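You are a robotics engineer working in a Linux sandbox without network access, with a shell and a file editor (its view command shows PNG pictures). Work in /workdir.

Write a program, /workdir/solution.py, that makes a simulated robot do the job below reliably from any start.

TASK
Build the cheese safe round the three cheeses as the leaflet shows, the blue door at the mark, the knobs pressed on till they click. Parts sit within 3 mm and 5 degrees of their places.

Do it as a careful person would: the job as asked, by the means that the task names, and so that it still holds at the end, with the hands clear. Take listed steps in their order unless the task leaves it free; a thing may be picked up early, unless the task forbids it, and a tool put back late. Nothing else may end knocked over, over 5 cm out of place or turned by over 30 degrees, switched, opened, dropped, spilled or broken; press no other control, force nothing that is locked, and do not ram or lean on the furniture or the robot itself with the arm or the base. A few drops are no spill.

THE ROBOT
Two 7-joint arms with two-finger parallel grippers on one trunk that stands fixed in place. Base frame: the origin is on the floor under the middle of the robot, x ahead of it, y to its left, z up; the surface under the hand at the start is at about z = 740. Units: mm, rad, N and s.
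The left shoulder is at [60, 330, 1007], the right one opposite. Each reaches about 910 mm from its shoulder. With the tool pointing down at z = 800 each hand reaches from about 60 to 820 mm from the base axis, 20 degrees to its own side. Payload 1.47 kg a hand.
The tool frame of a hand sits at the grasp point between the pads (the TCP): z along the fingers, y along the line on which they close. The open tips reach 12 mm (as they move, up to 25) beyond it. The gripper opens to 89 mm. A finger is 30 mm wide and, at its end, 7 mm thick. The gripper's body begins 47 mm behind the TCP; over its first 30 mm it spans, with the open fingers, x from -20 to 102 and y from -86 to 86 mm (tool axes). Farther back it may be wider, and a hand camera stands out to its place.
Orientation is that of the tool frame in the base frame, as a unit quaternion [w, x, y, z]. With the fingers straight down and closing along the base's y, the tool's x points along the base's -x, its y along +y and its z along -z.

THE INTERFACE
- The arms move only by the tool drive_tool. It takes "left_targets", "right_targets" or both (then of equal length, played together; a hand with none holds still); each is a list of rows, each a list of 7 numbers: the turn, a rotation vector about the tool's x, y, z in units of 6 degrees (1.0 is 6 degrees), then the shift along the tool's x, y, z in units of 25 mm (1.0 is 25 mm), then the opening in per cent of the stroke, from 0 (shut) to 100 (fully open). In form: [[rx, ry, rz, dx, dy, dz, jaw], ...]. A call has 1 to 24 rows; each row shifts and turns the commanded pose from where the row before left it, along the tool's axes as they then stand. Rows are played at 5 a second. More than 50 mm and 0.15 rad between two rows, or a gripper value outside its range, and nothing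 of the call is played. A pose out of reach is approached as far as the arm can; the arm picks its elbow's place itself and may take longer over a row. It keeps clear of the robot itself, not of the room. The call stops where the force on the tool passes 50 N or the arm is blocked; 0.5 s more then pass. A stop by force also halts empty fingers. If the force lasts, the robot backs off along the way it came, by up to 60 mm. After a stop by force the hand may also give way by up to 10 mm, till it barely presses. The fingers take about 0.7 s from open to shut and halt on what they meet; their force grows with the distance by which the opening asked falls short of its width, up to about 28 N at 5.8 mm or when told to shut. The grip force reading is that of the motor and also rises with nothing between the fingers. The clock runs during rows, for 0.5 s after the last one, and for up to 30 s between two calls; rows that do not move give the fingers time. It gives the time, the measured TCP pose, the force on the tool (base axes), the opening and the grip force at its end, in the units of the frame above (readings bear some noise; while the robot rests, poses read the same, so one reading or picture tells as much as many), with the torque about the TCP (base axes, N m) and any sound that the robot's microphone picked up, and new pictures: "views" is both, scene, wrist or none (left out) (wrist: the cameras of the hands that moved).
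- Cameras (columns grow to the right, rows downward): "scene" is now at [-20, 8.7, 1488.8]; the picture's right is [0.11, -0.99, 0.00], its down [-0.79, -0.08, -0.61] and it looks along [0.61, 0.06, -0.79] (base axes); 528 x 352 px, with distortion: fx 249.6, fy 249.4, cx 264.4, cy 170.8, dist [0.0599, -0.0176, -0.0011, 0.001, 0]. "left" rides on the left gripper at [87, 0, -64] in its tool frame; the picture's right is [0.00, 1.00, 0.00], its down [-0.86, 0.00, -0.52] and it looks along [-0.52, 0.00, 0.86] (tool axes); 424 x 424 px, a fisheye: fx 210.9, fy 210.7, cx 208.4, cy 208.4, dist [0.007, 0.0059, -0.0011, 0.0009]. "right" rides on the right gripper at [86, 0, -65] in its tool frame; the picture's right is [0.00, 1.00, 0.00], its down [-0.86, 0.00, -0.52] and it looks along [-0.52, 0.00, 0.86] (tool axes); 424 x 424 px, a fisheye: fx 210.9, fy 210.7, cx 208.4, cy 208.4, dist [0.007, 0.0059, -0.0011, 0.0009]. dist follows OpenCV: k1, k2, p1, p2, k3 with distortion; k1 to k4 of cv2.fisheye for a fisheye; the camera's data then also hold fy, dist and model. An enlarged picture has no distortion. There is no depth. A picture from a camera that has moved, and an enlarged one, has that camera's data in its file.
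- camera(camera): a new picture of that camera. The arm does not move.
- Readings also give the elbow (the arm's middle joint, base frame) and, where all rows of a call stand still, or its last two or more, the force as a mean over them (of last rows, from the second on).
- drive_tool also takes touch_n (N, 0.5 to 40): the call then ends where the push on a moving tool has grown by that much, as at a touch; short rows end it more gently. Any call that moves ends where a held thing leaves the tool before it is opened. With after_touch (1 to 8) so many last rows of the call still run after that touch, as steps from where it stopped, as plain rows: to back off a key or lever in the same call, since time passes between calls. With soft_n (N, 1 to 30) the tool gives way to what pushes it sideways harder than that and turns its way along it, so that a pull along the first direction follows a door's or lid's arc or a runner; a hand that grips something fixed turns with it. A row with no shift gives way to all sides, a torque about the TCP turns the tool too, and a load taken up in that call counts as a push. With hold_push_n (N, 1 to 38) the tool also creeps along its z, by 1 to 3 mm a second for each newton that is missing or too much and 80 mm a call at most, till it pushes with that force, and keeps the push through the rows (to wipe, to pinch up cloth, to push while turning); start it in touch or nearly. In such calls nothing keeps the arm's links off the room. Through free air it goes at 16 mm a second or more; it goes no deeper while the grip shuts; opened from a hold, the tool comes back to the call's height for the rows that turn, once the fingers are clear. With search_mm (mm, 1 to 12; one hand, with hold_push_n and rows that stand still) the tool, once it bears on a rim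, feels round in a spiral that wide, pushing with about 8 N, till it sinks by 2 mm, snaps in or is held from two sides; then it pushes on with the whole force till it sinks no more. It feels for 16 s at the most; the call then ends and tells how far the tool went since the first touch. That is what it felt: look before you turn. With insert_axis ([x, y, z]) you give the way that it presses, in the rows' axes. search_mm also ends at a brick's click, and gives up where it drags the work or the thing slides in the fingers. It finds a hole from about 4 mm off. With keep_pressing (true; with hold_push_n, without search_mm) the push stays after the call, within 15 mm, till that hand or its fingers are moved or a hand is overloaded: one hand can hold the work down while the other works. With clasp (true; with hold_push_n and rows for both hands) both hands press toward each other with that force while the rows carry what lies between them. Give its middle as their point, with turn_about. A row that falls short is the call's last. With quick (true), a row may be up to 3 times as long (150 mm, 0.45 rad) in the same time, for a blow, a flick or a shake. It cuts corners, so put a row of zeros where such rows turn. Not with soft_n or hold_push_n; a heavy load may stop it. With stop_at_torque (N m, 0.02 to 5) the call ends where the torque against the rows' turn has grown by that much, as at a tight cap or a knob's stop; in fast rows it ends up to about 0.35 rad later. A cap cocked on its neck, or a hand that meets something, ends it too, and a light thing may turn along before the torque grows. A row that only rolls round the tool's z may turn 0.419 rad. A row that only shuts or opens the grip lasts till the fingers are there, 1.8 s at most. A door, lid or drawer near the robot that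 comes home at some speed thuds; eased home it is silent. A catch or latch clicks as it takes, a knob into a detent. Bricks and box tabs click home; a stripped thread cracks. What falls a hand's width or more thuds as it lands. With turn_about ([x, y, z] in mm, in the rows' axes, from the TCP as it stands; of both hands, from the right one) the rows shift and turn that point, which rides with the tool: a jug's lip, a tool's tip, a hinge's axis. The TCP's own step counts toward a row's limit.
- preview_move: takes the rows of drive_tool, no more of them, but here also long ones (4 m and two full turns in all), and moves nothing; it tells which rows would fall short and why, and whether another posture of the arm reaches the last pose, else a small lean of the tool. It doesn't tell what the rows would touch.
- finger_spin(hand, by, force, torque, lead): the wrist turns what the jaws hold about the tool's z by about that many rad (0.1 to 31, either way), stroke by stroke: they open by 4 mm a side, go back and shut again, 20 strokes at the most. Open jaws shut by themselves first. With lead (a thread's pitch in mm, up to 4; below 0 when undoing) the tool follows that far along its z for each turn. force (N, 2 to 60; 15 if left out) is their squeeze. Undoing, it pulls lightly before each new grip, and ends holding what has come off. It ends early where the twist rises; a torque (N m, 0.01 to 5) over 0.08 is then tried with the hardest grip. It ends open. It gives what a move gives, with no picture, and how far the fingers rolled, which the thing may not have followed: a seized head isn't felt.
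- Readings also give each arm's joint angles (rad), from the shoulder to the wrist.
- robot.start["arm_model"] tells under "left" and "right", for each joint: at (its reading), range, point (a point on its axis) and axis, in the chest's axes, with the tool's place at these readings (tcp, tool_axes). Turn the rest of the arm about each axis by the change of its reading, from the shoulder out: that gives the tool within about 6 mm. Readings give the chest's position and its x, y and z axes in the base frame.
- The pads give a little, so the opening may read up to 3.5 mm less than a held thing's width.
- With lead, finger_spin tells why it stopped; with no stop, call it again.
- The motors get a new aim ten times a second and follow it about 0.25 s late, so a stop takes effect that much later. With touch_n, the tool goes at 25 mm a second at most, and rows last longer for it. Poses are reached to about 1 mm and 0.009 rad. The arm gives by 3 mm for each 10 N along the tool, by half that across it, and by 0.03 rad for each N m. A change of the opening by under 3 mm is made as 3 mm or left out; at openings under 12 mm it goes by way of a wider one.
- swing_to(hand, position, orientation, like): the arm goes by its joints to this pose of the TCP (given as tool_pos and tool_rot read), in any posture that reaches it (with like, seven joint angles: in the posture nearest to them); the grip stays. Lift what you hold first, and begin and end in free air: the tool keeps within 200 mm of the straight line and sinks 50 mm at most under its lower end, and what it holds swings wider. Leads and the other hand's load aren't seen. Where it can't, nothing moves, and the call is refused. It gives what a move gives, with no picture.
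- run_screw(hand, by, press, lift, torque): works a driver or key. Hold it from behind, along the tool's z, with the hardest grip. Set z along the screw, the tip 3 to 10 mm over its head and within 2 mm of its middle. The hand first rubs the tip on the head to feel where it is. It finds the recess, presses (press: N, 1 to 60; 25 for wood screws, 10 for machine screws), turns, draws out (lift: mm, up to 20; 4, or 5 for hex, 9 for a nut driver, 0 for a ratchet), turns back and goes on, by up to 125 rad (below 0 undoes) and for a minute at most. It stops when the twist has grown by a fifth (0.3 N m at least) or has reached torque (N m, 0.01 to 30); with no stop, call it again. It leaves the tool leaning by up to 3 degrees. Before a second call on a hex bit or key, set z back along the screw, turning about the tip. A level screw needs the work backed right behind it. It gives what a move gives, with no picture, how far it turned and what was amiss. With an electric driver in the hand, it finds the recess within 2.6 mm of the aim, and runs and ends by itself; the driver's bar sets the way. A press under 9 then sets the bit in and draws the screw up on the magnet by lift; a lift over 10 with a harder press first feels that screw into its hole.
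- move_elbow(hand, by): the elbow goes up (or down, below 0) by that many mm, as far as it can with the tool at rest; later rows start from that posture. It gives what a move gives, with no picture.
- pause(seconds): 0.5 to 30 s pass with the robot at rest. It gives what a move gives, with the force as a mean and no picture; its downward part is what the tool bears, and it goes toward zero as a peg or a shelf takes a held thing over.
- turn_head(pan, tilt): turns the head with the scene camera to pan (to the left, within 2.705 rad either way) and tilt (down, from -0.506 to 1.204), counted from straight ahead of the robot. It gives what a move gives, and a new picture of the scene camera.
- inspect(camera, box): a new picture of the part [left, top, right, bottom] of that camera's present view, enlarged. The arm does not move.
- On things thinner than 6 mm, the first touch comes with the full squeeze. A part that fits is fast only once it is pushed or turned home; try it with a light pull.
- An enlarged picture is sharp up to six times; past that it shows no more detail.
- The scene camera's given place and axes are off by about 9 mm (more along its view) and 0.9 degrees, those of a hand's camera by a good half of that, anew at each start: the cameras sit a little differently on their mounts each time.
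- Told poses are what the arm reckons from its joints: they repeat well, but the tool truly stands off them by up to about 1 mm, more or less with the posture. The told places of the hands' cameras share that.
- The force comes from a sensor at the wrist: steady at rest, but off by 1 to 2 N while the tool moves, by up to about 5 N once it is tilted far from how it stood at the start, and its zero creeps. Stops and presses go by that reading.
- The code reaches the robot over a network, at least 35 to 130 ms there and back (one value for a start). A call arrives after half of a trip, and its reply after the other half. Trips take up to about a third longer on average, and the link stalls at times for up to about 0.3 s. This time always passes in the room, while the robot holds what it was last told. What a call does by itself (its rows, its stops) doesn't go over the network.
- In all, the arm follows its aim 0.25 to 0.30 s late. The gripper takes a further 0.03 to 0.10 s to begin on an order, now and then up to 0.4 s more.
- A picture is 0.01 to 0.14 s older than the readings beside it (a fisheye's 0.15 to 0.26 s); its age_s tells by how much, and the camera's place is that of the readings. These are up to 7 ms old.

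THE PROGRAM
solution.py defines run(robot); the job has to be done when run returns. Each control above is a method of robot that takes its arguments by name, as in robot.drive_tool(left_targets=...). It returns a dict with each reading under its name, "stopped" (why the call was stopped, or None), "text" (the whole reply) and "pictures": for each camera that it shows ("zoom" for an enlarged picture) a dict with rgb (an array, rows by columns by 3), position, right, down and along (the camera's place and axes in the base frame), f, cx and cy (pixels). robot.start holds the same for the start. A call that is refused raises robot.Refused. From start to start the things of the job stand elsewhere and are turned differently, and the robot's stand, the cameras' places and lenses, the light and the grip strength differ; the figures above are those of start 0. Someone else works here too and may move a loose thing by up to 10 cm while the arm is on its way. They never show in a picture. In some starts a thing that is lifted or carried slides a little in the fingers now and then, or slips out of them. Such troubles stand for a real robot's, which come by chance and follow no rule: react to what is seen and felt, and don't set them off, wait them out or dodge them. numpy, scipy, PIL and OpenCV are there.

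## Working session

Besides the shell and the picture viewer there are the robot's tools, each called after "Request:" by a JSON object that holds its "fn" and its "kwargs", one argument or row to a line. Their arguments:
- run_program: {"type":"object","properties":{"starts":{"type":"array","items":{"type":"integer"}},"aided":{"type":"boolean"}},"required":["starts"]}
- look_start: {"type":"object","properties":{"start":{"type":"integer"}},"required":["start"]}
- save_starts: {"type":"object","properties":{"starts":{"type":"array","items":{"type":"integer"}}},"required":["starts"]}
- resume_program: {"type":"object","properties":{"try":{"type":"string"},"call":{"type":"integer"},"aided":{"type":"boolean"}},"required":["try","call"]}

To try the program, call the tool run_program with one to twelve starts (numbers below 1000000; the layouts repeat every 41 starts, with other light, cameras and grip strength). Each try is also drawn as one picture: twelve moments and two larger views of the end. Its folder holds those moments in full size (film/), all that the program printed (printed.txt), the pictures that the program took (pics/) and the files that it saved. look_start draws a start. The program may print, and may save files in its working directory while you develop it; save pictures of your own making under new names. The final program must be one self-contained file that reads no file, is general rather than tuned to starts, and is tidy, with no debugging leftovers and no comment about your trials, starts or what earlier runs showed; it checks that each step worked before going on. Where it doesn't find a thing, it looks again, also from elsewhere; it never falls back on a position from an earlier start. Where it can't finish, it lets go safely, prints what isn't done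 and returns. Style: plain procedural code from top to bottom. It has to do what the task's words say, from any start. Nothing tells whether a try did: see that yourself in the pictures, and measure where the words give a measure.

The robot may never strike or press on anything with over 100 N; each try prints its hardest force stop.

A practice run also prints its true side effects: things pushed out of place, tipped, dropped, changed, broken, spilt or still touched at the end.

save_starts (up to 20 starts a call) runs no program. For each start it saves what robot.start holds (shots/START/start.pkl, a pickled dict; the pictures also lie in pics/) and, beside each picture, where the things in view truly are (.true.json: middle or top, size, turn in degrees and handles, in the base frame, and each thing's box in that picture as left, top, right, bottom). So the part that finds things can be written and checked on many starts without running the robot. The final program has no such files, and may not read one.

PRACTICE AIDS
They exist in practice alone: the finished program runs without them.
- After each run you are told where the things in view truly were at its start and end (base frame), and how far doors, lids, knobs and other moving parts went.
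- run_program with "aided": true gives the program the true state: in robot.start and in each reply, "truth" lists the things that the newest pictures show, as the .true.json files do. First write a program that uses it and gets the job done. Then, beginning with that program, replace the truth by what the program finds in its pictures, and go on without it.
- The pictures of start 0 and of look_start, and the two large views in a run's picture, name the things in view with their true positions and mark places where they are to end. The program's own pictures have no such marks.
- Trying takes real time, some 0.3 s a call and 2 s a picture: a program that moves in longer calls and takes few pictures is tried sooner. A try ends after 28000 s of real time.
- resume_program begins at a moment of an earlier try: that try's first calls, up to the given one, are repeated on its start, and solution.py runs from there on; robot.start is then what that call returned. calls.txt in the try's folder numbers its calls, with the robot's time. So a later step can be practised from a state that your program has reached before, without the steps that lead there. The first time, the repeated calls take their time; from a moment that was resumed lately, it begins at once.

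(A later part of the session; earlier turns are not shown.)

```bash
cd /workdir; wc -l src/*.py; grep "@@ trouble\|@@ found\|@@ lost\|TROUBLE\|Error" runs/037_start*/printed.txt | cut -c1-260
```

```text
  154 src/a_head.py
  139 src/b_kit.py
  235 src/c_vision.py
  203 src/d_motion.py
  297 src/e_find.py
  192 src/f_plan.py
  340 src/g_steps.py
  122 src/z_run.py
 1682 total
runs/037_start0/printed.txt:!! [117] t=217.1 TROUBLE ('the knob slipped out of the fingers',) in check_load < drive < run < <module> < _run_code < _run_module_as_main
runs/037_start0/printed.txt:@@ trouble the knob slipped out of the fingers at [ 564.7 -382.3  789.1] yaw 45 t 217.1 w 16.8
runs/037_start0/printed.txt:@@ found [array([ 561., -405.,  740.])]
runs/037_start0/printed.txt:!! [159] t=289.4 TROUBLE ('the knob slipped out of the fingers',) in check_load < drive < run < <module> < _run_code < _run_module_as_main
runs/037_start0/printed.txt:@@ trouble the knob slipped out of the fingers at [ 564.4 -382.6  789.9] yaw -60 t 289.4 w 15.6
runs/037_start0/printed.txt:@@ found [array([ 540., -459.,  740.])]
runs/037_start0/printed.txt:!! [281] t=498.3 TROUBLE ('the knob slipped out of the fingers',) in check_load < drive < run < <module> < _run_code < _run_module_as_main
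runs/037_start0/printed.txt:@@ trouble the knob slipped out of the fingers at [ 565.3 -385.7  789.6] yaw 30 t 498.3 w 16.4
runs/037_start0/printed.txt:@@ found [array([ 567., -357.,  740.])]
runs/037_start15/printed.txt:!! [70] t=135.2 TROUBLE ('the knob slipped out of the fingers',) in check_load < drive < run < <module> < _run_code < _run_module_as_main
runs/037_start15/printed.txt:@@ trouble the knob slipped out of the fingers at [ 600.6 -506.3  787. ] yaw 30 t 135.2 w 16.7
runs/037_start15/printed.txt:@@ found [array([ 660., -447.,  740.])]
runs/037_start15/printed.txt:!! [210] t=383.5 TROUBLE ('the knob slipped out of the fingers',) in check_load < drive < run < <module> < _run_code < _run_module_as_main
runs/037_start15/printed.txt:@@ trouble the knob slipped out of the fingers at [ 600.7 -469.7  789.4] yaw 30 t 383.5 w 16.1
runs/037_start15/printed.txt:@@ found [array([ 600., -501.,  740.])]
runs/037_start15/printed.txt:!! [235] t=425.8 TROUBLE ('the knob slipped out of the fingers',) in check_load < drive < run < <module> < _run_code < _run_module_as_main
runs/037_start15/printed.txt:@@ trouble the knob slipped out of the fingers at [ 600.6 -518.2  788.5] yaw -60 t 425.8 w 16.4
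runs/037_start15/printed.txt:@@ found [array([ 603., -534.,  740.])]
runs/037_start15/printed.txt:!! [325] t=581.4 TROUBLE ('the knob slipped out of the fingers',) in check_load < drive < run < <module> < _run_code < _run_module_as_main
runs/037_start15/printed.txt:@@ trouble the knob slipped out of the fingers at [ 599.8 -498.   789.5] yaw -60 t 581.4 w 17.1
runs/037_start15/printed.txt:@@ found [array([ 672., -552.,  740.])]
runs/037_start15/printed.txt:!! [351] t=625.5 TROUBLE ('the knob slipped out of the fingers',) in check_load < drive < rise < stand_up < pick_up < run
runs/037_start15/printed.txt:@@ trouble the knob slipped out of the fingers at [ 637.3 -538.1  778.5] yaw 41 t 625.5 w 16.4
runs/037_start15/printed.txt:@@ found [array([ 630., -564.,  740.])]
runs/037_start16/printed.txt:!! [30] t=62.5 TROUBLE ('the knob slipped out of the fingers',) in check_load < drive < run < <module> < _run_code < _run_module_as_main
runs/037_start16/printed.txt:@@ trouble the knob slipped out of the fingers at [ 601.  -411.3  789.5] yaw 45 t 62.5 w 16.5
runs/037_start16/printed.txt:@@ found [array([ 633., -405.,  740.])]
runs/037_start16/printed.txt:!! [121] t=222.2 TROUBLE ('the knob slipped out of the fingers',) in check_load < drive < run < <module> < _run_code < _run_module_as_main
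runs/037_start16/printed.txt:@@ trouble the knob slipped out of the fingers at [ 599.3 -433.   790.2] yaw 30 t 222.2 w 16.5
runs/037_start16/printed.txt:@@ found [array([ 555., -375.,  740.])]
runs/037_start16/printed.txt:!! [263] t=461.7 TROUBLE ('the knob slipped out of the fingers',) in check_load < drive < run < <module> < _run_code < _run_module_as_main
runs/037_start16/printed.txt:@@ trouble the knob slipped out of the fingers at [ 600.3 -433.5  790.9] yaw 30 t 461.7 w 17.1
runs/037_start16/printed.txt:!! [269] t=470.6 TROUBLE ('the right hand was stopped on its way',) in travel < park < clear_hand < look_again < run < <module>
runs/037_start16/printed.txt:@@ found [array([ 612., -348.,  740.])]
runs/037_start16/printed.txt:!! [287] t=503.1 TROUBLE ('the knob slipped out of the fingers',) in check_load < drive < run < <module> < _run_code < _run_module_as_main
runs/037_start16/printed.txt:@@ trouble the knob slipped out of the fingers at [ 600.4 -418.9  788.5] yaw 0 t 503.1 w 17.1
runs/037_start16/printed.txt:@@ found [array([ 558., -363.,  740.]), array([ 612., -348.,  740.])]
runs/037_start18/printed.txt:!! [70] t=147.5 TROUBLE ('the knob slipped out of the fingers',) in check_load < drive < run < <module> < _run_code < _run_module_as_main
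runs/037_start18/printed.txt:@@ trouble the knob slipped out of the fingers at [ 431.3 -316.2  788.3] yaw 45 t 147.5 w 16.8
runs/037_start18/printed.txt:@@ found [array([ 432., -273.,  740.])]
runs/037_start18/printed.txt:!! [229] t=422.0 TROUBLE ('the knob slipped out of the fingers',) in check_load < drive < run < <module> < _run_code < _run_module_as_main
runs/037_start18/printed.txt:@@ trouble the knob slipped out of the fingers at [ 432.3 -320.6  789.2] yaw -45 t 422.0 w 16.4
runs/037_start18/printed.txt:@@ found [array([ 441., -270.,  740.])]
```

```bash
cd /workdir; cat src/a_head.py src/b_kit.py src/c_vision.py
```

```text
"""Build the cheese safe: base, cheeses, posts, gauze panels, roof, knobs, door.

Lengths are in mm and angles in degrees; poses are 4 x 4 matrices in the base frame of the robot.
"""
import itertools

import cv2
import numpy as np
from scipy.optimize import least_squares
from scipy.spatial.transform import Rotation
from scipy.stats import theilslopes

TABLE = 740.0
TOP = (240, 930, -660, 630)   # the part of the table that is searched: x and y, from and to
TURNS = np.arange(-180, 180, 4)
SHOULDER = {"left": np.array([60.0, 330.0, 1007.0]), "right": np.array([60.0, -330.0, 1007.0])}
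UPPER_ARM, FOREARM, WRIST_OFFSET, HAND_LENGTH = 297.7, 351.2, 76.0, 246.7
STROKE = 88.9
SLIDING_ROOM = 15.0           # kept free under a carried thing, in case it slides in the fingers

link = {}     # the robot, its newest readings and the cameras' lenses
jaw = {}      # commanded opening of each hand
mount = {}    # measured error of each camera's place, as a twist
things = {}   # name -> pose of everything on the table
seat = {}     # name -> the rack or base that a thing stands in
load = {}     # hand -> name of the thing it holds, and its pose in the tool's axes
fallen = set()   # what has slipped out of the fingers and has not been taken up again
fitted = []   # the parts that have been put in and checked


class Trouble(Exception):
    """A step did not work."""


# ---------------------------------------------------------------- geometry

def twist(values):
    """Pose from a shift and a rotation vector."""
    pose = np.eye(4)
    pose[:3, 3] = values[:3]
    pose[:3, :3] = cv2.Rodrigues(np.radians(np.array(values[3:], float)))[0]
    return pose


def untwist(pose):
    return np.r_[pose[:3, 3], np.degrees(Rotation.from_matrix(pose[:3, :3]).as_rotvec())]


def frame(x=0.0, y=0.0, z=0.0, yaw=0.0):
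    return twist([x, y, z, 0, 0, yaw])


def pitch(angle):
    return twist([0, 0, 0, 0, angle, 0])


def inv(pose):
    return np.linalg.inv(pose)


def apply(pose, points):
    return np.asarray(points, float) @ pose[:3, :3].T + pose[:3, 3]


def yaw_of(pose):
    return np.degrees(np.arctan2(pose[..., 1, 0], pose[..., 0, 0]))


def wrap(angle):
    return (angle + 180.0) % 360.0 - 180.0


def raised(pose, height):
    return frame(z=height) @ pose


def upright(pose, z):
    return frame(pose[0, 3], pose[1, 3], z, yaw_of(pose))


def apart(one, other):
    return float(np.linalg.norm(one[:2, 3] - other[:2, 3]))


def between(start, end, share):
    return start @ twist(untwist(inv(start) @ end) * share)


def ramp(value, zero, one):
    return np.clip((value - zero) / (one - zero), 0.0, 1.0)


def grip(x=0.0, y=0.0, z=0.0, yaw=0.0, tilt=0.0):
    """Tool pointing down with its camera on the side `yaw`; a positive tilt lifts the camera."""
    return frame(x, y, z, yaw) @ pitch(-tilt) @ np.diag([1.0, -1.0, -1.0, 1.0])


def box(x0, x1, y0, y1, z0, z1):
    return np.array([[x0, y0, z0], [x1, y1, z1]], float)


def polygon(corners, z):
    points = [(x, y, z) for x, y in corners]
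    return list(zip(points, points[1:] + points[:1]))


def rectangle(x, y, half_x, half_y, z):
    return polygon([(x + half_x * a, y + half_y * b) for a, b in ((-1, -1), (1, -1), (1, 1), (-1, 1))], z)


def prism(corners, z0, z1):
    return polygon(corners, z0) + polygon(corners, z1) + [((x, y, z0), (x, y, z1)) for x, y in corners]


def cuboid(solid):
    (x0, y0, z0), (x1, y1, z1) = solid
    return prism([(x0, y0), (x1, y0), (x1, y1), (x0, y1)], z0, z1)


def hole(edges):
    return [(end, start) for start, end in edges]


def circle(x, y, radius, z, count=16):
    turns = np.arange(count) * 2 * np.pi / count
    return np.c_[x + radius * np.cos(turns), y + radius * np.sin(turns), np.full(count, float(z))]


def hoop(x, y, radius, z, count=16):
    return polygon(circle(x, y, radius, z, count)[:, :2], z)


def lattice(xs, ys, zs):
    return np.array(list(itertools.product(xs, ys, zs)), float)


def skin(solids, gap):
    """Points spread over the faces of boxes."""
    points = []
    for solid in solids:
        grid = lattice(*[np.linspace(a, b, int(np.ceil((b - a) / gap)) + 1) for a, b in solid.T])
        points.append(grid[((grid == solid[0]) | (grid == solid[1])).any(1)])
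    return np.vstack(points)


def distance_to(points, solids):
    """Signed distance of each point from the nearest of the (pose, box) solids."""
    nearest = np.full(np.shape(points)[:-1], 1000.0)
    for pose, solid in solids:
        out = np.abs((points - pose[:3, 3]) @ pose[:3, :3] - solid.mean(0)) - (solid[1] - solid[0]) / 2
        nearest = np.minimum(nearest, np.linalg.norm(np.maximum(out, 0), axis=-1) + np.minimum(out.max(-1), 0))
    return nearest


# ---------------------------------------------------------------- the kit
# Each shape has its origin under its middle (a post: at its shoulder). The door side is -y.

BASE_TOP, POST_TOP, PIN_TOP, TENON = 30.0, 130.0, 151.0, 16.0
HALF_PANEL, PANEL_TOP, DOOR_FRAME, DOOR_TOP, HALF_BLOCK = 72.4, 128.0, 146.0, 166.0, 26.0
ROOF_TOP, HANDLE_TOP, CHEESE_TOP, KNOB_TOP = 10.0, 34.0, 36.0, 21.0
CHEESES, POSTS, PANELS, KNOBS = (["%s %d" % (kind, index + 1) for index in range(count)]
                                 for kind, count in (("cheese", 3), ("post", 4), ("panel", 3), ("knob", 4)))
RINGS = [(0.0, 31.5), (-36.4, -31.5), (36.4, -31.5)]
CORNERS = [(-80, -80, 0), (80, -80, 90), (80, 80, 180), (-80, 80, -90)]
PIN = (-4.0, -4.0)
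POST_OUTLINE = [(-12, -12), (12, -12), (12, -3.6), (7, -3.6), (7, 3.6), (12, 3.6), (12, 12),
                (3.6, 12), (3.6, 7), (-3.6, 7), (-3.6, 12), (-12, 12)]
SLOTS = (-63, -21, 21, 63)
RACKED = {"post rack": {name: frame(x, 0, 24) for name, x in zip(POSTS, (-90, -30, 30, 90))},
          "panel rack": {name: frame(0, y, 6) for name, y in zip(PANELS + ["door"], SLOTS)}}

SOLIDS = {
    "base": [box(-105, 105, -105, 105, 0, BASE_TOP)],
    "cheese": [box(-25, 25, -10, 10, 0, CHEESE_TOP), box(-10, 10, -25, 25, 0, CHEESE_TOP),
               box(-19, 19, -19, 19, 0, CHEESE_TOP)],
    "post": [box(-12, 12, -12, 12, 0, POST_TOP), box(-8, 0, -8, 0, POST_TOP, PIN_TOP), box(-7, 7, -7, 7, -TENON, 0)],
    "panel": [box(-HALF_PANEL, HALF_PANEL, -3, 3, 0, PANEL_TOP)],
    "door": [box(-HALF_PANEL, HALF_PANEL, -3, 3, 0, DOOR_FRAME),
             box(-HALF_BLOCK, HALF_BLOCK, -7, 7, DOOR_FRAME, DOOR_TOP)],
    "roof": [box(-105, 105, -105, 105, 0, ROOF_TOP), box(-35, 35, -7, 7, ROOF_TOP, HANDLE_TOP)],
    "knob": [box(-9, 9, -9, 9, 0, KNOB_TOP)],
    "post rack": [box(-120, 120, -30, 30, 0, 24)],
    "panel rack": [box(-86, 86, -79.5, 79.5, 0, 28)],
    "leaflet": [box(-215, 215, 0, 130, 0, 100), box(-215, 215, 20, 130, 100, 200), box(-215, 215, 40, 130, 200, 310)],
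}

EDGES = {
    "base": rectangle(0, 0, 105, 105, BASE_TOP) + hole(rectangle(0, -97, 35, 5.5, BASE_TOP))
    + hole([edge for x, y, _ in CORNERS for edge in rectangle(x, y, 7.6, 7.6, BASE_TOP)]),
    "post": [apply(frame(yaw=turn), edge) for turn in (0, 90, 180, 270)
             for edge in polygon([(12, 3.6), (12, 12), (3.6, 12)], POST_TOP)[:2]],
    "post rack": cuboid(SOLIDS["post rack"][0]),
    "panel rack": cuboid(SOLIDS["panel rack"][0]) + [edge for y in SLOTS for edge in rectangle(0, y, 73.5, 3.5, 28)],
    "panel": rectangle(0, 0, HALF_PANEL, 3, PANEL_TOP),
    "door": rectangle(0, 0, HALF_PANEL, 3, DOOR_FRAME) + cuboid(SOLIDS["door"][0])[8:],
    "roof": rectangle(0, 0, 105, 105, ROOF_TOP) + rectangle(0, 0, 105, 105, 0) + hole(rectangle(0, -80, 73.5, 4, ROOF_TOP))
    + hole([edge for x, y, _ in CORNERS for edge in hoop(1.05 * x, 1.05 * y, 4.6, ROOF_TOP, 12)]),
}

GROOVE = polygon([(12, -3.6), (7, -3.6), (7, 3.6), (12, 3.6)], POST_TOP)[:3]
HELD_EDGES = {"post": prism(POST_OUTLINE, 0, POST_TOP), "panel": cuboid(SOLIDS["panel"][0]),
              "door": cuboid(SOLIDS["door"][0])}
LIT = ("base", "post", "panel", "roof")
ROUND = {"cheese": [(22, 0), (25, 6), (25, 30), (22, 36)],
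         "knob": [(4.3, 0), (8.9, 0), (9.4, 0.5), (9.4, 15.7), (4, 21)]}
TOPPLED = {"cheese": (90,), "knob": (90, 135, 180)}   # the leans at which they can come to rest

SPAN = np.linspace(-95, 95, 7)
PATCHES = {
    "base": [("wood", 1.0, np.vstack([lattice([-97, 97], SPAN, [BASE_TOP]), lattice([-50, 50], [-97, 97], [BASE_TOP])])),
             ("wood", -0.5, np.vstack([lattice([-125, 125], SPAN, [15]), lattice(SPAN, [-125, 125], [15])])),
             ("blue", 0.6, lattice([-29, -24, 24, 29], [-97], [BASE_TOP])),
             ("dark", 0.6, lattice([-82, -78, 78, 82], [-82, -78, 78, 82], [BASE_TOP])),
             ("dark", 0.4, np.vstack([circle(x, y, 29, BASE_TOP + 3, 8) for x, y in RINGS]))],
    "roof": [("wood", 1.0, np.vstack([lattice(SPAN, [-97, -60, 60, 97], [ROOF_TOP]),
                                      lattice([-97, 97], [-30, 0, 30], [ROOF_TOP])])),
             ("wood", -0.5, np.vstack([lattice([-115, 115], SPAN, [ROOF_TOP]), lattice(SPAN, [-120, 120], [ROOF_TOP])])),
             ("dark", 0.7, lattice([-28, -14, 0, 14, 28], [0], [16, 28])),
             ("wood", -0.5, lattice(np.linspace(-65, 65, 7), [-80], [ROOF_TOP]))],
    "cheese": [("warm", 0.7, np.vstack([circle(0, 0, 22, 4, 8), circle(0, 0, 22, 33, 8)])),
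               ("wood", 0.5, circle(0, 0, 15, 36, 8)), ("yellow", 0.3, circle(0, 0, 20, 8, 8)),
               ("warm", -1.8, circle(0, 0, 46, 18))],
    "knob": [("dark", 1.0, np.vstack([circle(0, 0, 6, 3, 6), circle(0, 0, 6, 16, 6)])),
             ("dark", -1.5, circle(0, 0, 23, 10)), ("covered", -0.5, circle(0, 0, 23, 10))],
    "post": [("wood", 1.0, lattice([-7, 7], [-7, 7], [30, 80, 128]))],
    "panel": [("wood", 1.0, np.vstack([lattice(np.linspace(-68, 68, 7), [0], [124]), lattice([-67, 67], [0], [60, 90])]))],
    "door": [("blue", 1.0, np.vstack([lattice(np.linspace(-68, 68, 7), [0], [140]), lattice([-18, 0, 18], [0], [160])]))],
    "post rack": [("dark", 1.0, lattice(np.linspace(-116, 116, 9), [-27, 27], [2, 24])),
                  ("dark", -0.5, np.vstack([lattice([-60, 0, 60], [-38, 38], [0, 24]), lattice([-128, 128], [0], [0, 24])]))],
    "panel rack": [("dark", 1.0, skin([box(-82, 82, -75, 75, 28, 28)], 42)),
                   ("dark", -0.5, lattice([-102, 102], [-60, 0, 60], [12]))],
    "leaflet": [("white", 1.0, lattice(np.linspace(-200, 200, 11), [8], [12])),
                ("white", 0.5, lattice([-200, 0, 200], [30], [100])),
                ("white", -1.0, np.vstack([lattice(np.linspace(-200, 200, 9), [-12], [0]),
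                                           lattice([-222, 222], [8], [12])]))],
}
ON_WOOD = {"cheese": [("yellow", 1.0, np.vstack([circle(0, 0, 18, 6, 8), circle(0, 0, 18, 18, 8)])),
                      ("yellow", -1.0, circle(0, 0, 46, 18))],
           "knob": PATCHES["knob"][:2]}
LEAST_SCORE = {"base": 0.55, "roof": 0.6, "post rack": 0.5, "panel rack": 0.45, "leaflet": 0.5, "cheese": 0.66, "knob": 0.5}
LARGE = ["base", "roof", "post rack", "panel rack", "leaflet"]


def kind_of(name):
    return name.rstrip(" 0123456789")


def lean_of(pose):
    return np.degrees(np.arccos(np.clip(pose[2, 2], -1, 1)))


def resting(kind, lean):
    """Pose of a cheese or knob that rests over the origin with its top leant toward +x."""
    pose = pitch(lean) @ frame(z=-ROUND[kind][-1][1] / 2)
    return raised(pose, -apply(pose, [(radius, 0, z) for radius, z in ROUND[kind]])[:, 2].min())


def lying(name):
    return lean_of(things[name]) > 45


def footing(name):
    """The upright pose under the middle of a thing, also if it has toppled."""
    return things[name] @ inv(resting(kind_of(name), lean_of(things[name]))) if lying(name) else things[name]


def solids_of(names):
    return [(things[name], solid) for name in names for solid in SOLIDS[kind_of(name)]]


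def all_but(*names):
    return solids_of([name for name in things if name not in names])


def finger_reach(opening):
    """How far the finger tips stand beyond the tool point."""
    return np.sqrt(55.0 ** 2 - (opening / 2 - 8.6) ** 2) - 30.0


def hand_solids(opening):
    half, tip = opening / 2, finger_reach(opening)
    solids = [box(-30, 30, -53, 53, -150, -49), box(-52, -30, -20, 20, -120, -70), box(-45, 45, -45, 45, -280, -140)]
    for y0, y1, z0, z1, x in ((half, half + 7, tip - 10, tip, 15), (half, half + 11, tip - 46, tip - 10, 15),
                              (half / 2 + 3, half + 22, tip - 56, tip - 46, 14),
                              (half / 2 + 3, half + 38, tip - 64, tip - 56, 10),
                              (half / 2 + 3, 60 + 0.31 * opening, tip - 90, tip - 64, 10)):
        solids += [box(-x, x, y0, y1, z0, z1), box(-x, x, -y1, -y0, z0, z1)]
    return solids


CAMERA_SOLIDS = [box(72, 103, -12, 12, -90, -50), box(30, 75, -6, 6, -125, -80)]


# ---------------------------------------------------------------- seeing

def picture(raw, camera):
    told = np.eye(4)
    told[:3] = np.array([raw["right"], raw["down"], raw["along"], raw["position"]], float).T
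    told[:3, :3] = Rotation.from_matrix(told[:3, :3]).as_matrix()
    hand = camera if camera in SHOULDER else link["at work"]
    hidden_by = [(tool(hand), solid + [[-0.5], [0.5]]) for solid in hand_solids(opening(hand))]
    soft = cv2.GaussianBlur(np.asarray(raw["rgb"], np.float32), (0, 0), 0.7)
    return dict(raw, camera=camera, told=told, soft=soft, hidden_by=hidden_by)


def eye_of(pic):
    return pic["told"] @ twist(mount[pic["camera"]])


def project(lens, eye, points):
    local = apply(inv(eye), points)
    k = lens.get("dist")
    if lens.get("model") == "fisheye":
        radius = np.hypot(local[..., 0], local[..., 1]) + 1e-9
        angle = np.arctan2(radius, local[..., 2])
        flat = local[..., :2] * (angle * np.polyval([k[3], k[2], k[1], k[0], 1], angle ** 2) / radius)[..., None]
    else:
        flat = local[..., :2] / np.maximum(local[..., 2:], 1e-3)
        if k is not None:
            square = np.minimum((flat ** 2).sum(-1, keepdims=True), 3.0)
            flat = flat * np.polyval([k[4], k[1], k[0], 1], square)
    return flat * [lens["f"], lens.get("fy", lens["f"])] + [lens["cx"] - 0.5, lens["cy"] - 0.5]


def in_picture(pic, pixels, border=2):
    rows, columns = pic["soft"].shape[:2]
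    return ((pixels > border) & (pixels < [columns - 1 - border, rows - 1 - border])).all(-1)


def sample(image, pixels):
    pixels = pixels.astype(np.float32)
    return cv2.remap(image, pixels[..., 0], pixels[..., 1], cv2.INTER_LINEAR, borderMode=cv2.BORDER_REPLICATE)


def hidden(points, eye, solids):
    """Which points lie behind one of the solids."""
    result = np.zeros(len(points), bool)
    for pose, solid in solids:
        back = inv(pose)
        start = apply(back, points)
        way = apply(back, eye[:3, 3]) - start + 1e-9
        low, high = (solid[0] + 0.1 - start) / way, (solid[1] - 0.1 - start) / way
        result |= np.maximum(np.minimum(low, high).max(1), 0) < np.minimum(np.maximum(low, high).min(1), 1)
    return result


def colours(pic):
    """Maps from 0 to 1 of the kit's colours, judged against the green of the table."""
    if "colours" not in pic:
        tone = np.log(pic["soft"] + 8.0)
        green = (tone[..., 1] - tone[..., 0] > 0.13) & (tone[..., 1] - tone[..., 2] > 0.1) & (tone[..., 1] > 3.8)
        if green.mean() > 0.02:
            link["green", pic["camera"]] = np.median(tone[green], 0)
        tone = tone - link.get(("green", pic["camera"]), np.log([98.0, 133.0, 100.0]))
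        red, blue, light = tone[..., 0] - tone[..., 1], tone[..., 2] - tone[..., 1], tone[..., 1]
        warm = ramp(red, 0.2, 0.34) * ramp(red - blue, 0.25, 0.4)
        wood = warm * ramp(light, -0.25, -0.05) * ramp(red, 0.8, 0.65)
        green = ramp(red, 0.25, 0.12) * ramp(blue, 0.3, 0.18) * ramp(light, -1.1, -0.8)
        maps = {"green": green, "covered": 1 - green, "warm": warm, "wood": wood, "dark": (warm - wood) * ramp(red, 0.4, 0.55),
                "yellow": warm * ramp(blue, -0.12, -0.22) * ramp(light, -0.5, -0.3) * ramp(red, 0.7, 0.6),
                "blue": ramp(blue - red, 0.25, 0.45) * ramp(blue, 0.25, 0.4),
                "white": ramp(red, 0.12, 0.22) * ramp(blue, 0.08, 0.18) * ramp(light, 0.0, 0.2)}
        pic["colours"] = {name: image.astype(np.float32) for name, image in maps.items()}
    return pic["colours"]


def plan_view(pics, colour, xs, ys, z):
    """One colour as seen on a level plane; later pictures cover earlier ones."""
    points = np.stack(np.meshgrid(xs, ys, [z], indexing="ij"), -1)[:, :, 0]
    layer = np.zeros(points.shape[:2], np.float32)
    for pic in pics:
        pixels = project(pic, eye_of(pic), points)
        layer = np.where(in_picture(pic, pixels), sample(colours(pic)[colour], pixels), layer)
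    return layer


def spot(pics, patches, area, yaws=(0.0,), count=1, gap=3.0, z=TABLE, known=()):
    """The best places (score, pose) within an area for a pattern of coloured patches. A patch with a weight
    below zero counts against a place. Where one of the known solids is seen, the pictures tell nothing."""
    pad = int(max(np.abs(points[:, :2]).sum(1).max() for _, _, points in patches) / gap) + 2
    xs, ys = (np.arange(low - pad * gap, high + (pad + 1) * gap, gap) for low, high in (area[:2], area[2:]))
    rows, columns, grid = len(xs) - 2 * pad, len(ys) - 2 * pad, lattice(xs, ys, [z])
    layers, padded, eye = {}, [(pose, solid + [[-4], [4]]) for pose, solid in known], eye_of(pics[0])
    for colour, against, height in {(colour, weight < 0, up) for colour, weight, points in patches for up in points[:, 2]}:
        layer, rays = plan_view(pics, colour, xs, ys, z + height), grid + [0, 0, height] - eye[:3, 3]
        ends = eye[:3, 3] + rays * (z + 5 - eye[2, 3]) / rays[:, 2:]
        layer[hidden(ends, eye, padded).reshape(layer.shape)] = 0.0 if against else 0.4
        layers[colour, against, height] = layer
    best, best_yaw = np.full((rows, columns), -9.0), np.zeros((rows, columns))
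    for yaw in yaws:
        score = np.zeros((rows, columns), np.float32)
        for colour, weight, points in patches:
            cells = np.rint(apply(frame(yaw=yaw), points)[:, :2] / gap).astype(int) + pad
            for (i, j), height in zip(cells, points[:, 2]):
                score += layers[colour, weight < 0, height][i:i + rows, j:j + columns] * np.float32(weight / len(points))
        score = cv2.GaussianBlur(score, (0, 0), 0.7)
        best_yaw[score > best] = yaw
        best = np.maximum(best, score)
    best /= sum(weight for _, weight, _ in patches if weight > 0)
    size = min(np.linalg.norm(points[:, :2], axis=1).max() for _, _, points in patches)
    found = []
    for _ in range(count):
        i, j = np.unravel_index(best.argmax(), best.shape)
        found.append((float(best[i, j]), frame(xs[i + pad], ys[j + pad], z, best_yaw[i, j])))
        best[np.hypot(*np.ogrid[-i:rows - i, -j:columns - j]) * gap < 1.5 * size + 8] = -9.0
    return found


def outline(pic, kind, pose, edges, others):
    """Visible points along the edges of a shape, in its own axes, each with its edge's direction."""
    if edges is not None:
        return points_along(pic, pose, edges, others + [(pose, solid) for solid in SOLIDS[kind]])
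    rim = np.vstack([circle(0, 0, radius, z, 48) for radius, z in ROUND[kind]])
    rim = rim[cv2.convexHull(project(pic, eye_of(pic), apply(pose, rim)).astype(np.float32), returnPoints=False)[:, 0]]
    level = apply(inv(pose), eye_of(pic)[:3, 3])[2]
    end = [] if 0 < level < ROUND[kind][-1][1] else hoop(0, 0, *ROUND[kind][0 if level <= 0 else -1], 32)
    return points_along(pic, pose, list(zip(rim, np.roll(rim, 1, 0))) + end, others)


def points_along(pic, pose, edges, solids):
    eye, edges = eye_of(pic), np.array(edges, float)
    lengths = np.linalg.norm(edges[:, 1] - edges[:, 0], axis=1)
    counts = np.clip(lengths / 1.2, 1, 10 + lengths / 8).astype(int)
    which = np.repeat(np.arange(len(edges)), counts)
    share = np.concatenate([(np.arange(count) + 1.0) / (count + 1) for count in counts])
    way = (edges[:, 1] - edges[:, 0])[which]
    points = edges[which, 0] + share[:, None] * way
    world = apply(pose, points)
    seen = in_picture(pic, project(pic, eye, world), 4) & ~hidden(world, eye, solids + pic["hidden_by"])
    return points[seen], (way / lengths[which, None])[seen]


def edge_profiles(pic, pose, points, ways, reach, lit=False):
    """Pixels and normals of edge points, and the contrast at each half pixel along the normals.
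    With `lit`, an edge counts in full only if its left side is the lighter one."""
    eye = eye_of(pic)
    pixels = project(pic, eye, apply(pose, points))
    along = project(pic, eye, apply(pose, points + 0.1 * ways)) - pixels
    along /= np.linalg.norm(along, axis=1, keepdims=True) + 1e-12
    normals = along[:, ::-1] * [1, -1]
    line = pixels[:, None] + np.arange(-2 * reach - 1, 2 * reach + 2)[None, :, None] * normals[:, None] / 2
    tone = sum(sample(pic["soft"], line + side * along[:, None]) for side in (-1.5, 0, 1.5)) / 360
    step = tone[:, 2:] - tone[:, :-2]
    return pixels, normals, np.linalg.norm(step, axis=2) * np.where(lit & (step[..., 0] < 0), 0.03, 1.0)


def sensitivity(pic, pose, points, normals):
    """How far each edge point moves across its edge, in pixels, per mm or degree of the shape."""
    eye = eye_of(pic)
    pixels = project(pic, eye, apply(pose, points))
    return np.stack([((project(pic, eye, apply(pose @ twist(step), points)) - pixels) * normals).sum(1) / 0.01
                     for step in 0.01 * np.eye(6)], 1)


def edge_matches(pic, pose, points, ways, reach, lit):
    """Edge points with the pixel and normal of the edge found next to each."""
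    pixels, normals, contrast = edge_profiles(pic, pose, points, ways, reach, lit)
    peak = (contrast[:, 1:-1] >= contrast[:, :-2]) & (contrast[:, 1:-1] > contrast[:, 2:])
    nearness = np.exp(-(np.arange(1 - 2 * reach, 2 * reach) / (1.5 * reach)) ** 2)
    strength = contrast[:, 1:-1] * peak
    index, rows = (np.sqrt(strength) * nearness).argmax(1), np.arange(len(points))
    before, middle, after = (contrast[rows, index + shift] for shift in range(3))
    offset = (index + 1 - 2 * reach + 0.5 * (before - after) / np.minimum(before - 2 * middle + after, -1e-6)) / 2
    good = strength[rows, index] > 0.025
    return points[good], (pixels + offset[:, None] * normals)[good], normals[good]


def fit(pics, kind, pose, span, slack=None, edges=None, others=(), pivot=np.eye(4)):
    """Lay a shape's edges on the pictures. It is searched within `span` (a twist about `pivot`), then eased
    in within `slack`. Gives the pose and the share of its visible edges that was found."""
    lit = edges is None and kind in LIT
    edges = EDGES.get(kind) if edges is None else edges
    span = np.array(span, float)
    free = np.flatnonzero(span)
    slack = span if slack is None else np.array(slack, float)

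    def views(at):
        shapes = [(pic, *outline(pic, kind, at @ inv(pivot), edges, list(others))) for pic in pics]
        return [(pic, apply(inv(pivot), points), ways @ pivot[:3, :3]) for pic, points, ways in shapes if len(points)]

    pose = pose @ pivot
    for scale, steps in ((1.0, 21), (0.2, 11)):
        tries = np.zeros((steps ** len(free), 6))
        tries[:, free] = list(itertools.product(*[np.linspace(-scale, scale, steps) * span[i] for i in free]))
        score, toll = np.zeros(len(tries)), 0.015 * ((tries[:, free] / span[free]) ** 2).sum(1)
        for pic, points, ways in views(pose):
            moves = sensitivity(pic, pose, points, edge_profiles(pic, pose, points, ways, 1)[1])
            far = np.abs(moves) @ span * scale
            reach = int(min(far.max(), 150)) + 3
            contrast = edge_profiles(pic, pose, points, ways, reach, lit)[2]
            width = max(0.7, np.median(far) / (steps - 1))
            contrast = cv2.dilate(contrast / (contrast + 0.1), np.ones((1, 2 * int(width) + 1), np.uint8))
            contrast = cv2.GaussianBlur(contrast, (0, 0), width, sigmaY=0.01)
            for row, move in zip(contrast, moves):
                score += row[np.clip(np.rint(2 * (tries @ move + reach)).astype(int), 0, len(row) - 1)] - toll
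        pose = pose @ twist(tries[score.argmax()])
    start, share = pose, 0.0
    for reach in (4, 3, 2, 2):
        rows, misses, total = [np.zeros((0, 6))], [np.zeros(0)], 0
        for pic, points, ways in views(pose):
            total += len(points)
            points, pixels, normals = edge_matches(pic, pose, points, ways, reach, lit)
            rows.append(sensitivity(pic, pose, points, normals))
            misses.append(((pixels - project(pic, eye_of(pic), apply(pose, points))) * normals).sum(1))
        rows, misses = np.vstack(rows) * slack, np.concatenate(misses)
        if len(misses) < 12:
            return pose @ inv(pivot), 0.0
        moved, step = untwist(inv(start) @ pose) / np.maximum(slack, 1e-3) * (slack > 0), np.zeros(6)
        for _ in range(6):
            weights = 1 / (1 + ((misses - rows @ step) / (0.2 * reach)) ** 2) ** 2
            step = np.linalg.solve((rows.T * weights) @ rows + np.eye(6), (rows.T * weights) @ misses - moved)
        pose = pose @ twist(step * slack)
        share = np.count_nonzero(np.abs(misses - rows @ step) < 1.0) / total
    return pose @ inv(pivot), share


def turned_by_grooves(pic, pose):
    """A post's pose, turned by quarters so that its grooves lie where the picture shows them.
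    A groove on the far side shows less plainly than one that faces the camera."""
    turns, grooved = [pose @ frame(yaw=turn) for turn in (0, 90, 180, 270)], []
    for turn in turns:
        points, ways = points_along(pic, turn, GROOVE, [])
        contrast = edge_profiles(pic, turn, points, ways, 2, True)[2].max(1) if len(points) else np.zeros(1)
        facing = np.cos(np.arctan2(*apply(inv(turn), eye_of(pic)[:3, 3])[1::-1]))
        grooved.append(np.mean(contrast / (contrast + 0.1)) - 0.12 * facing)
    return turns[np.argmax(grooved + np.roll(grooved, -1))]
```

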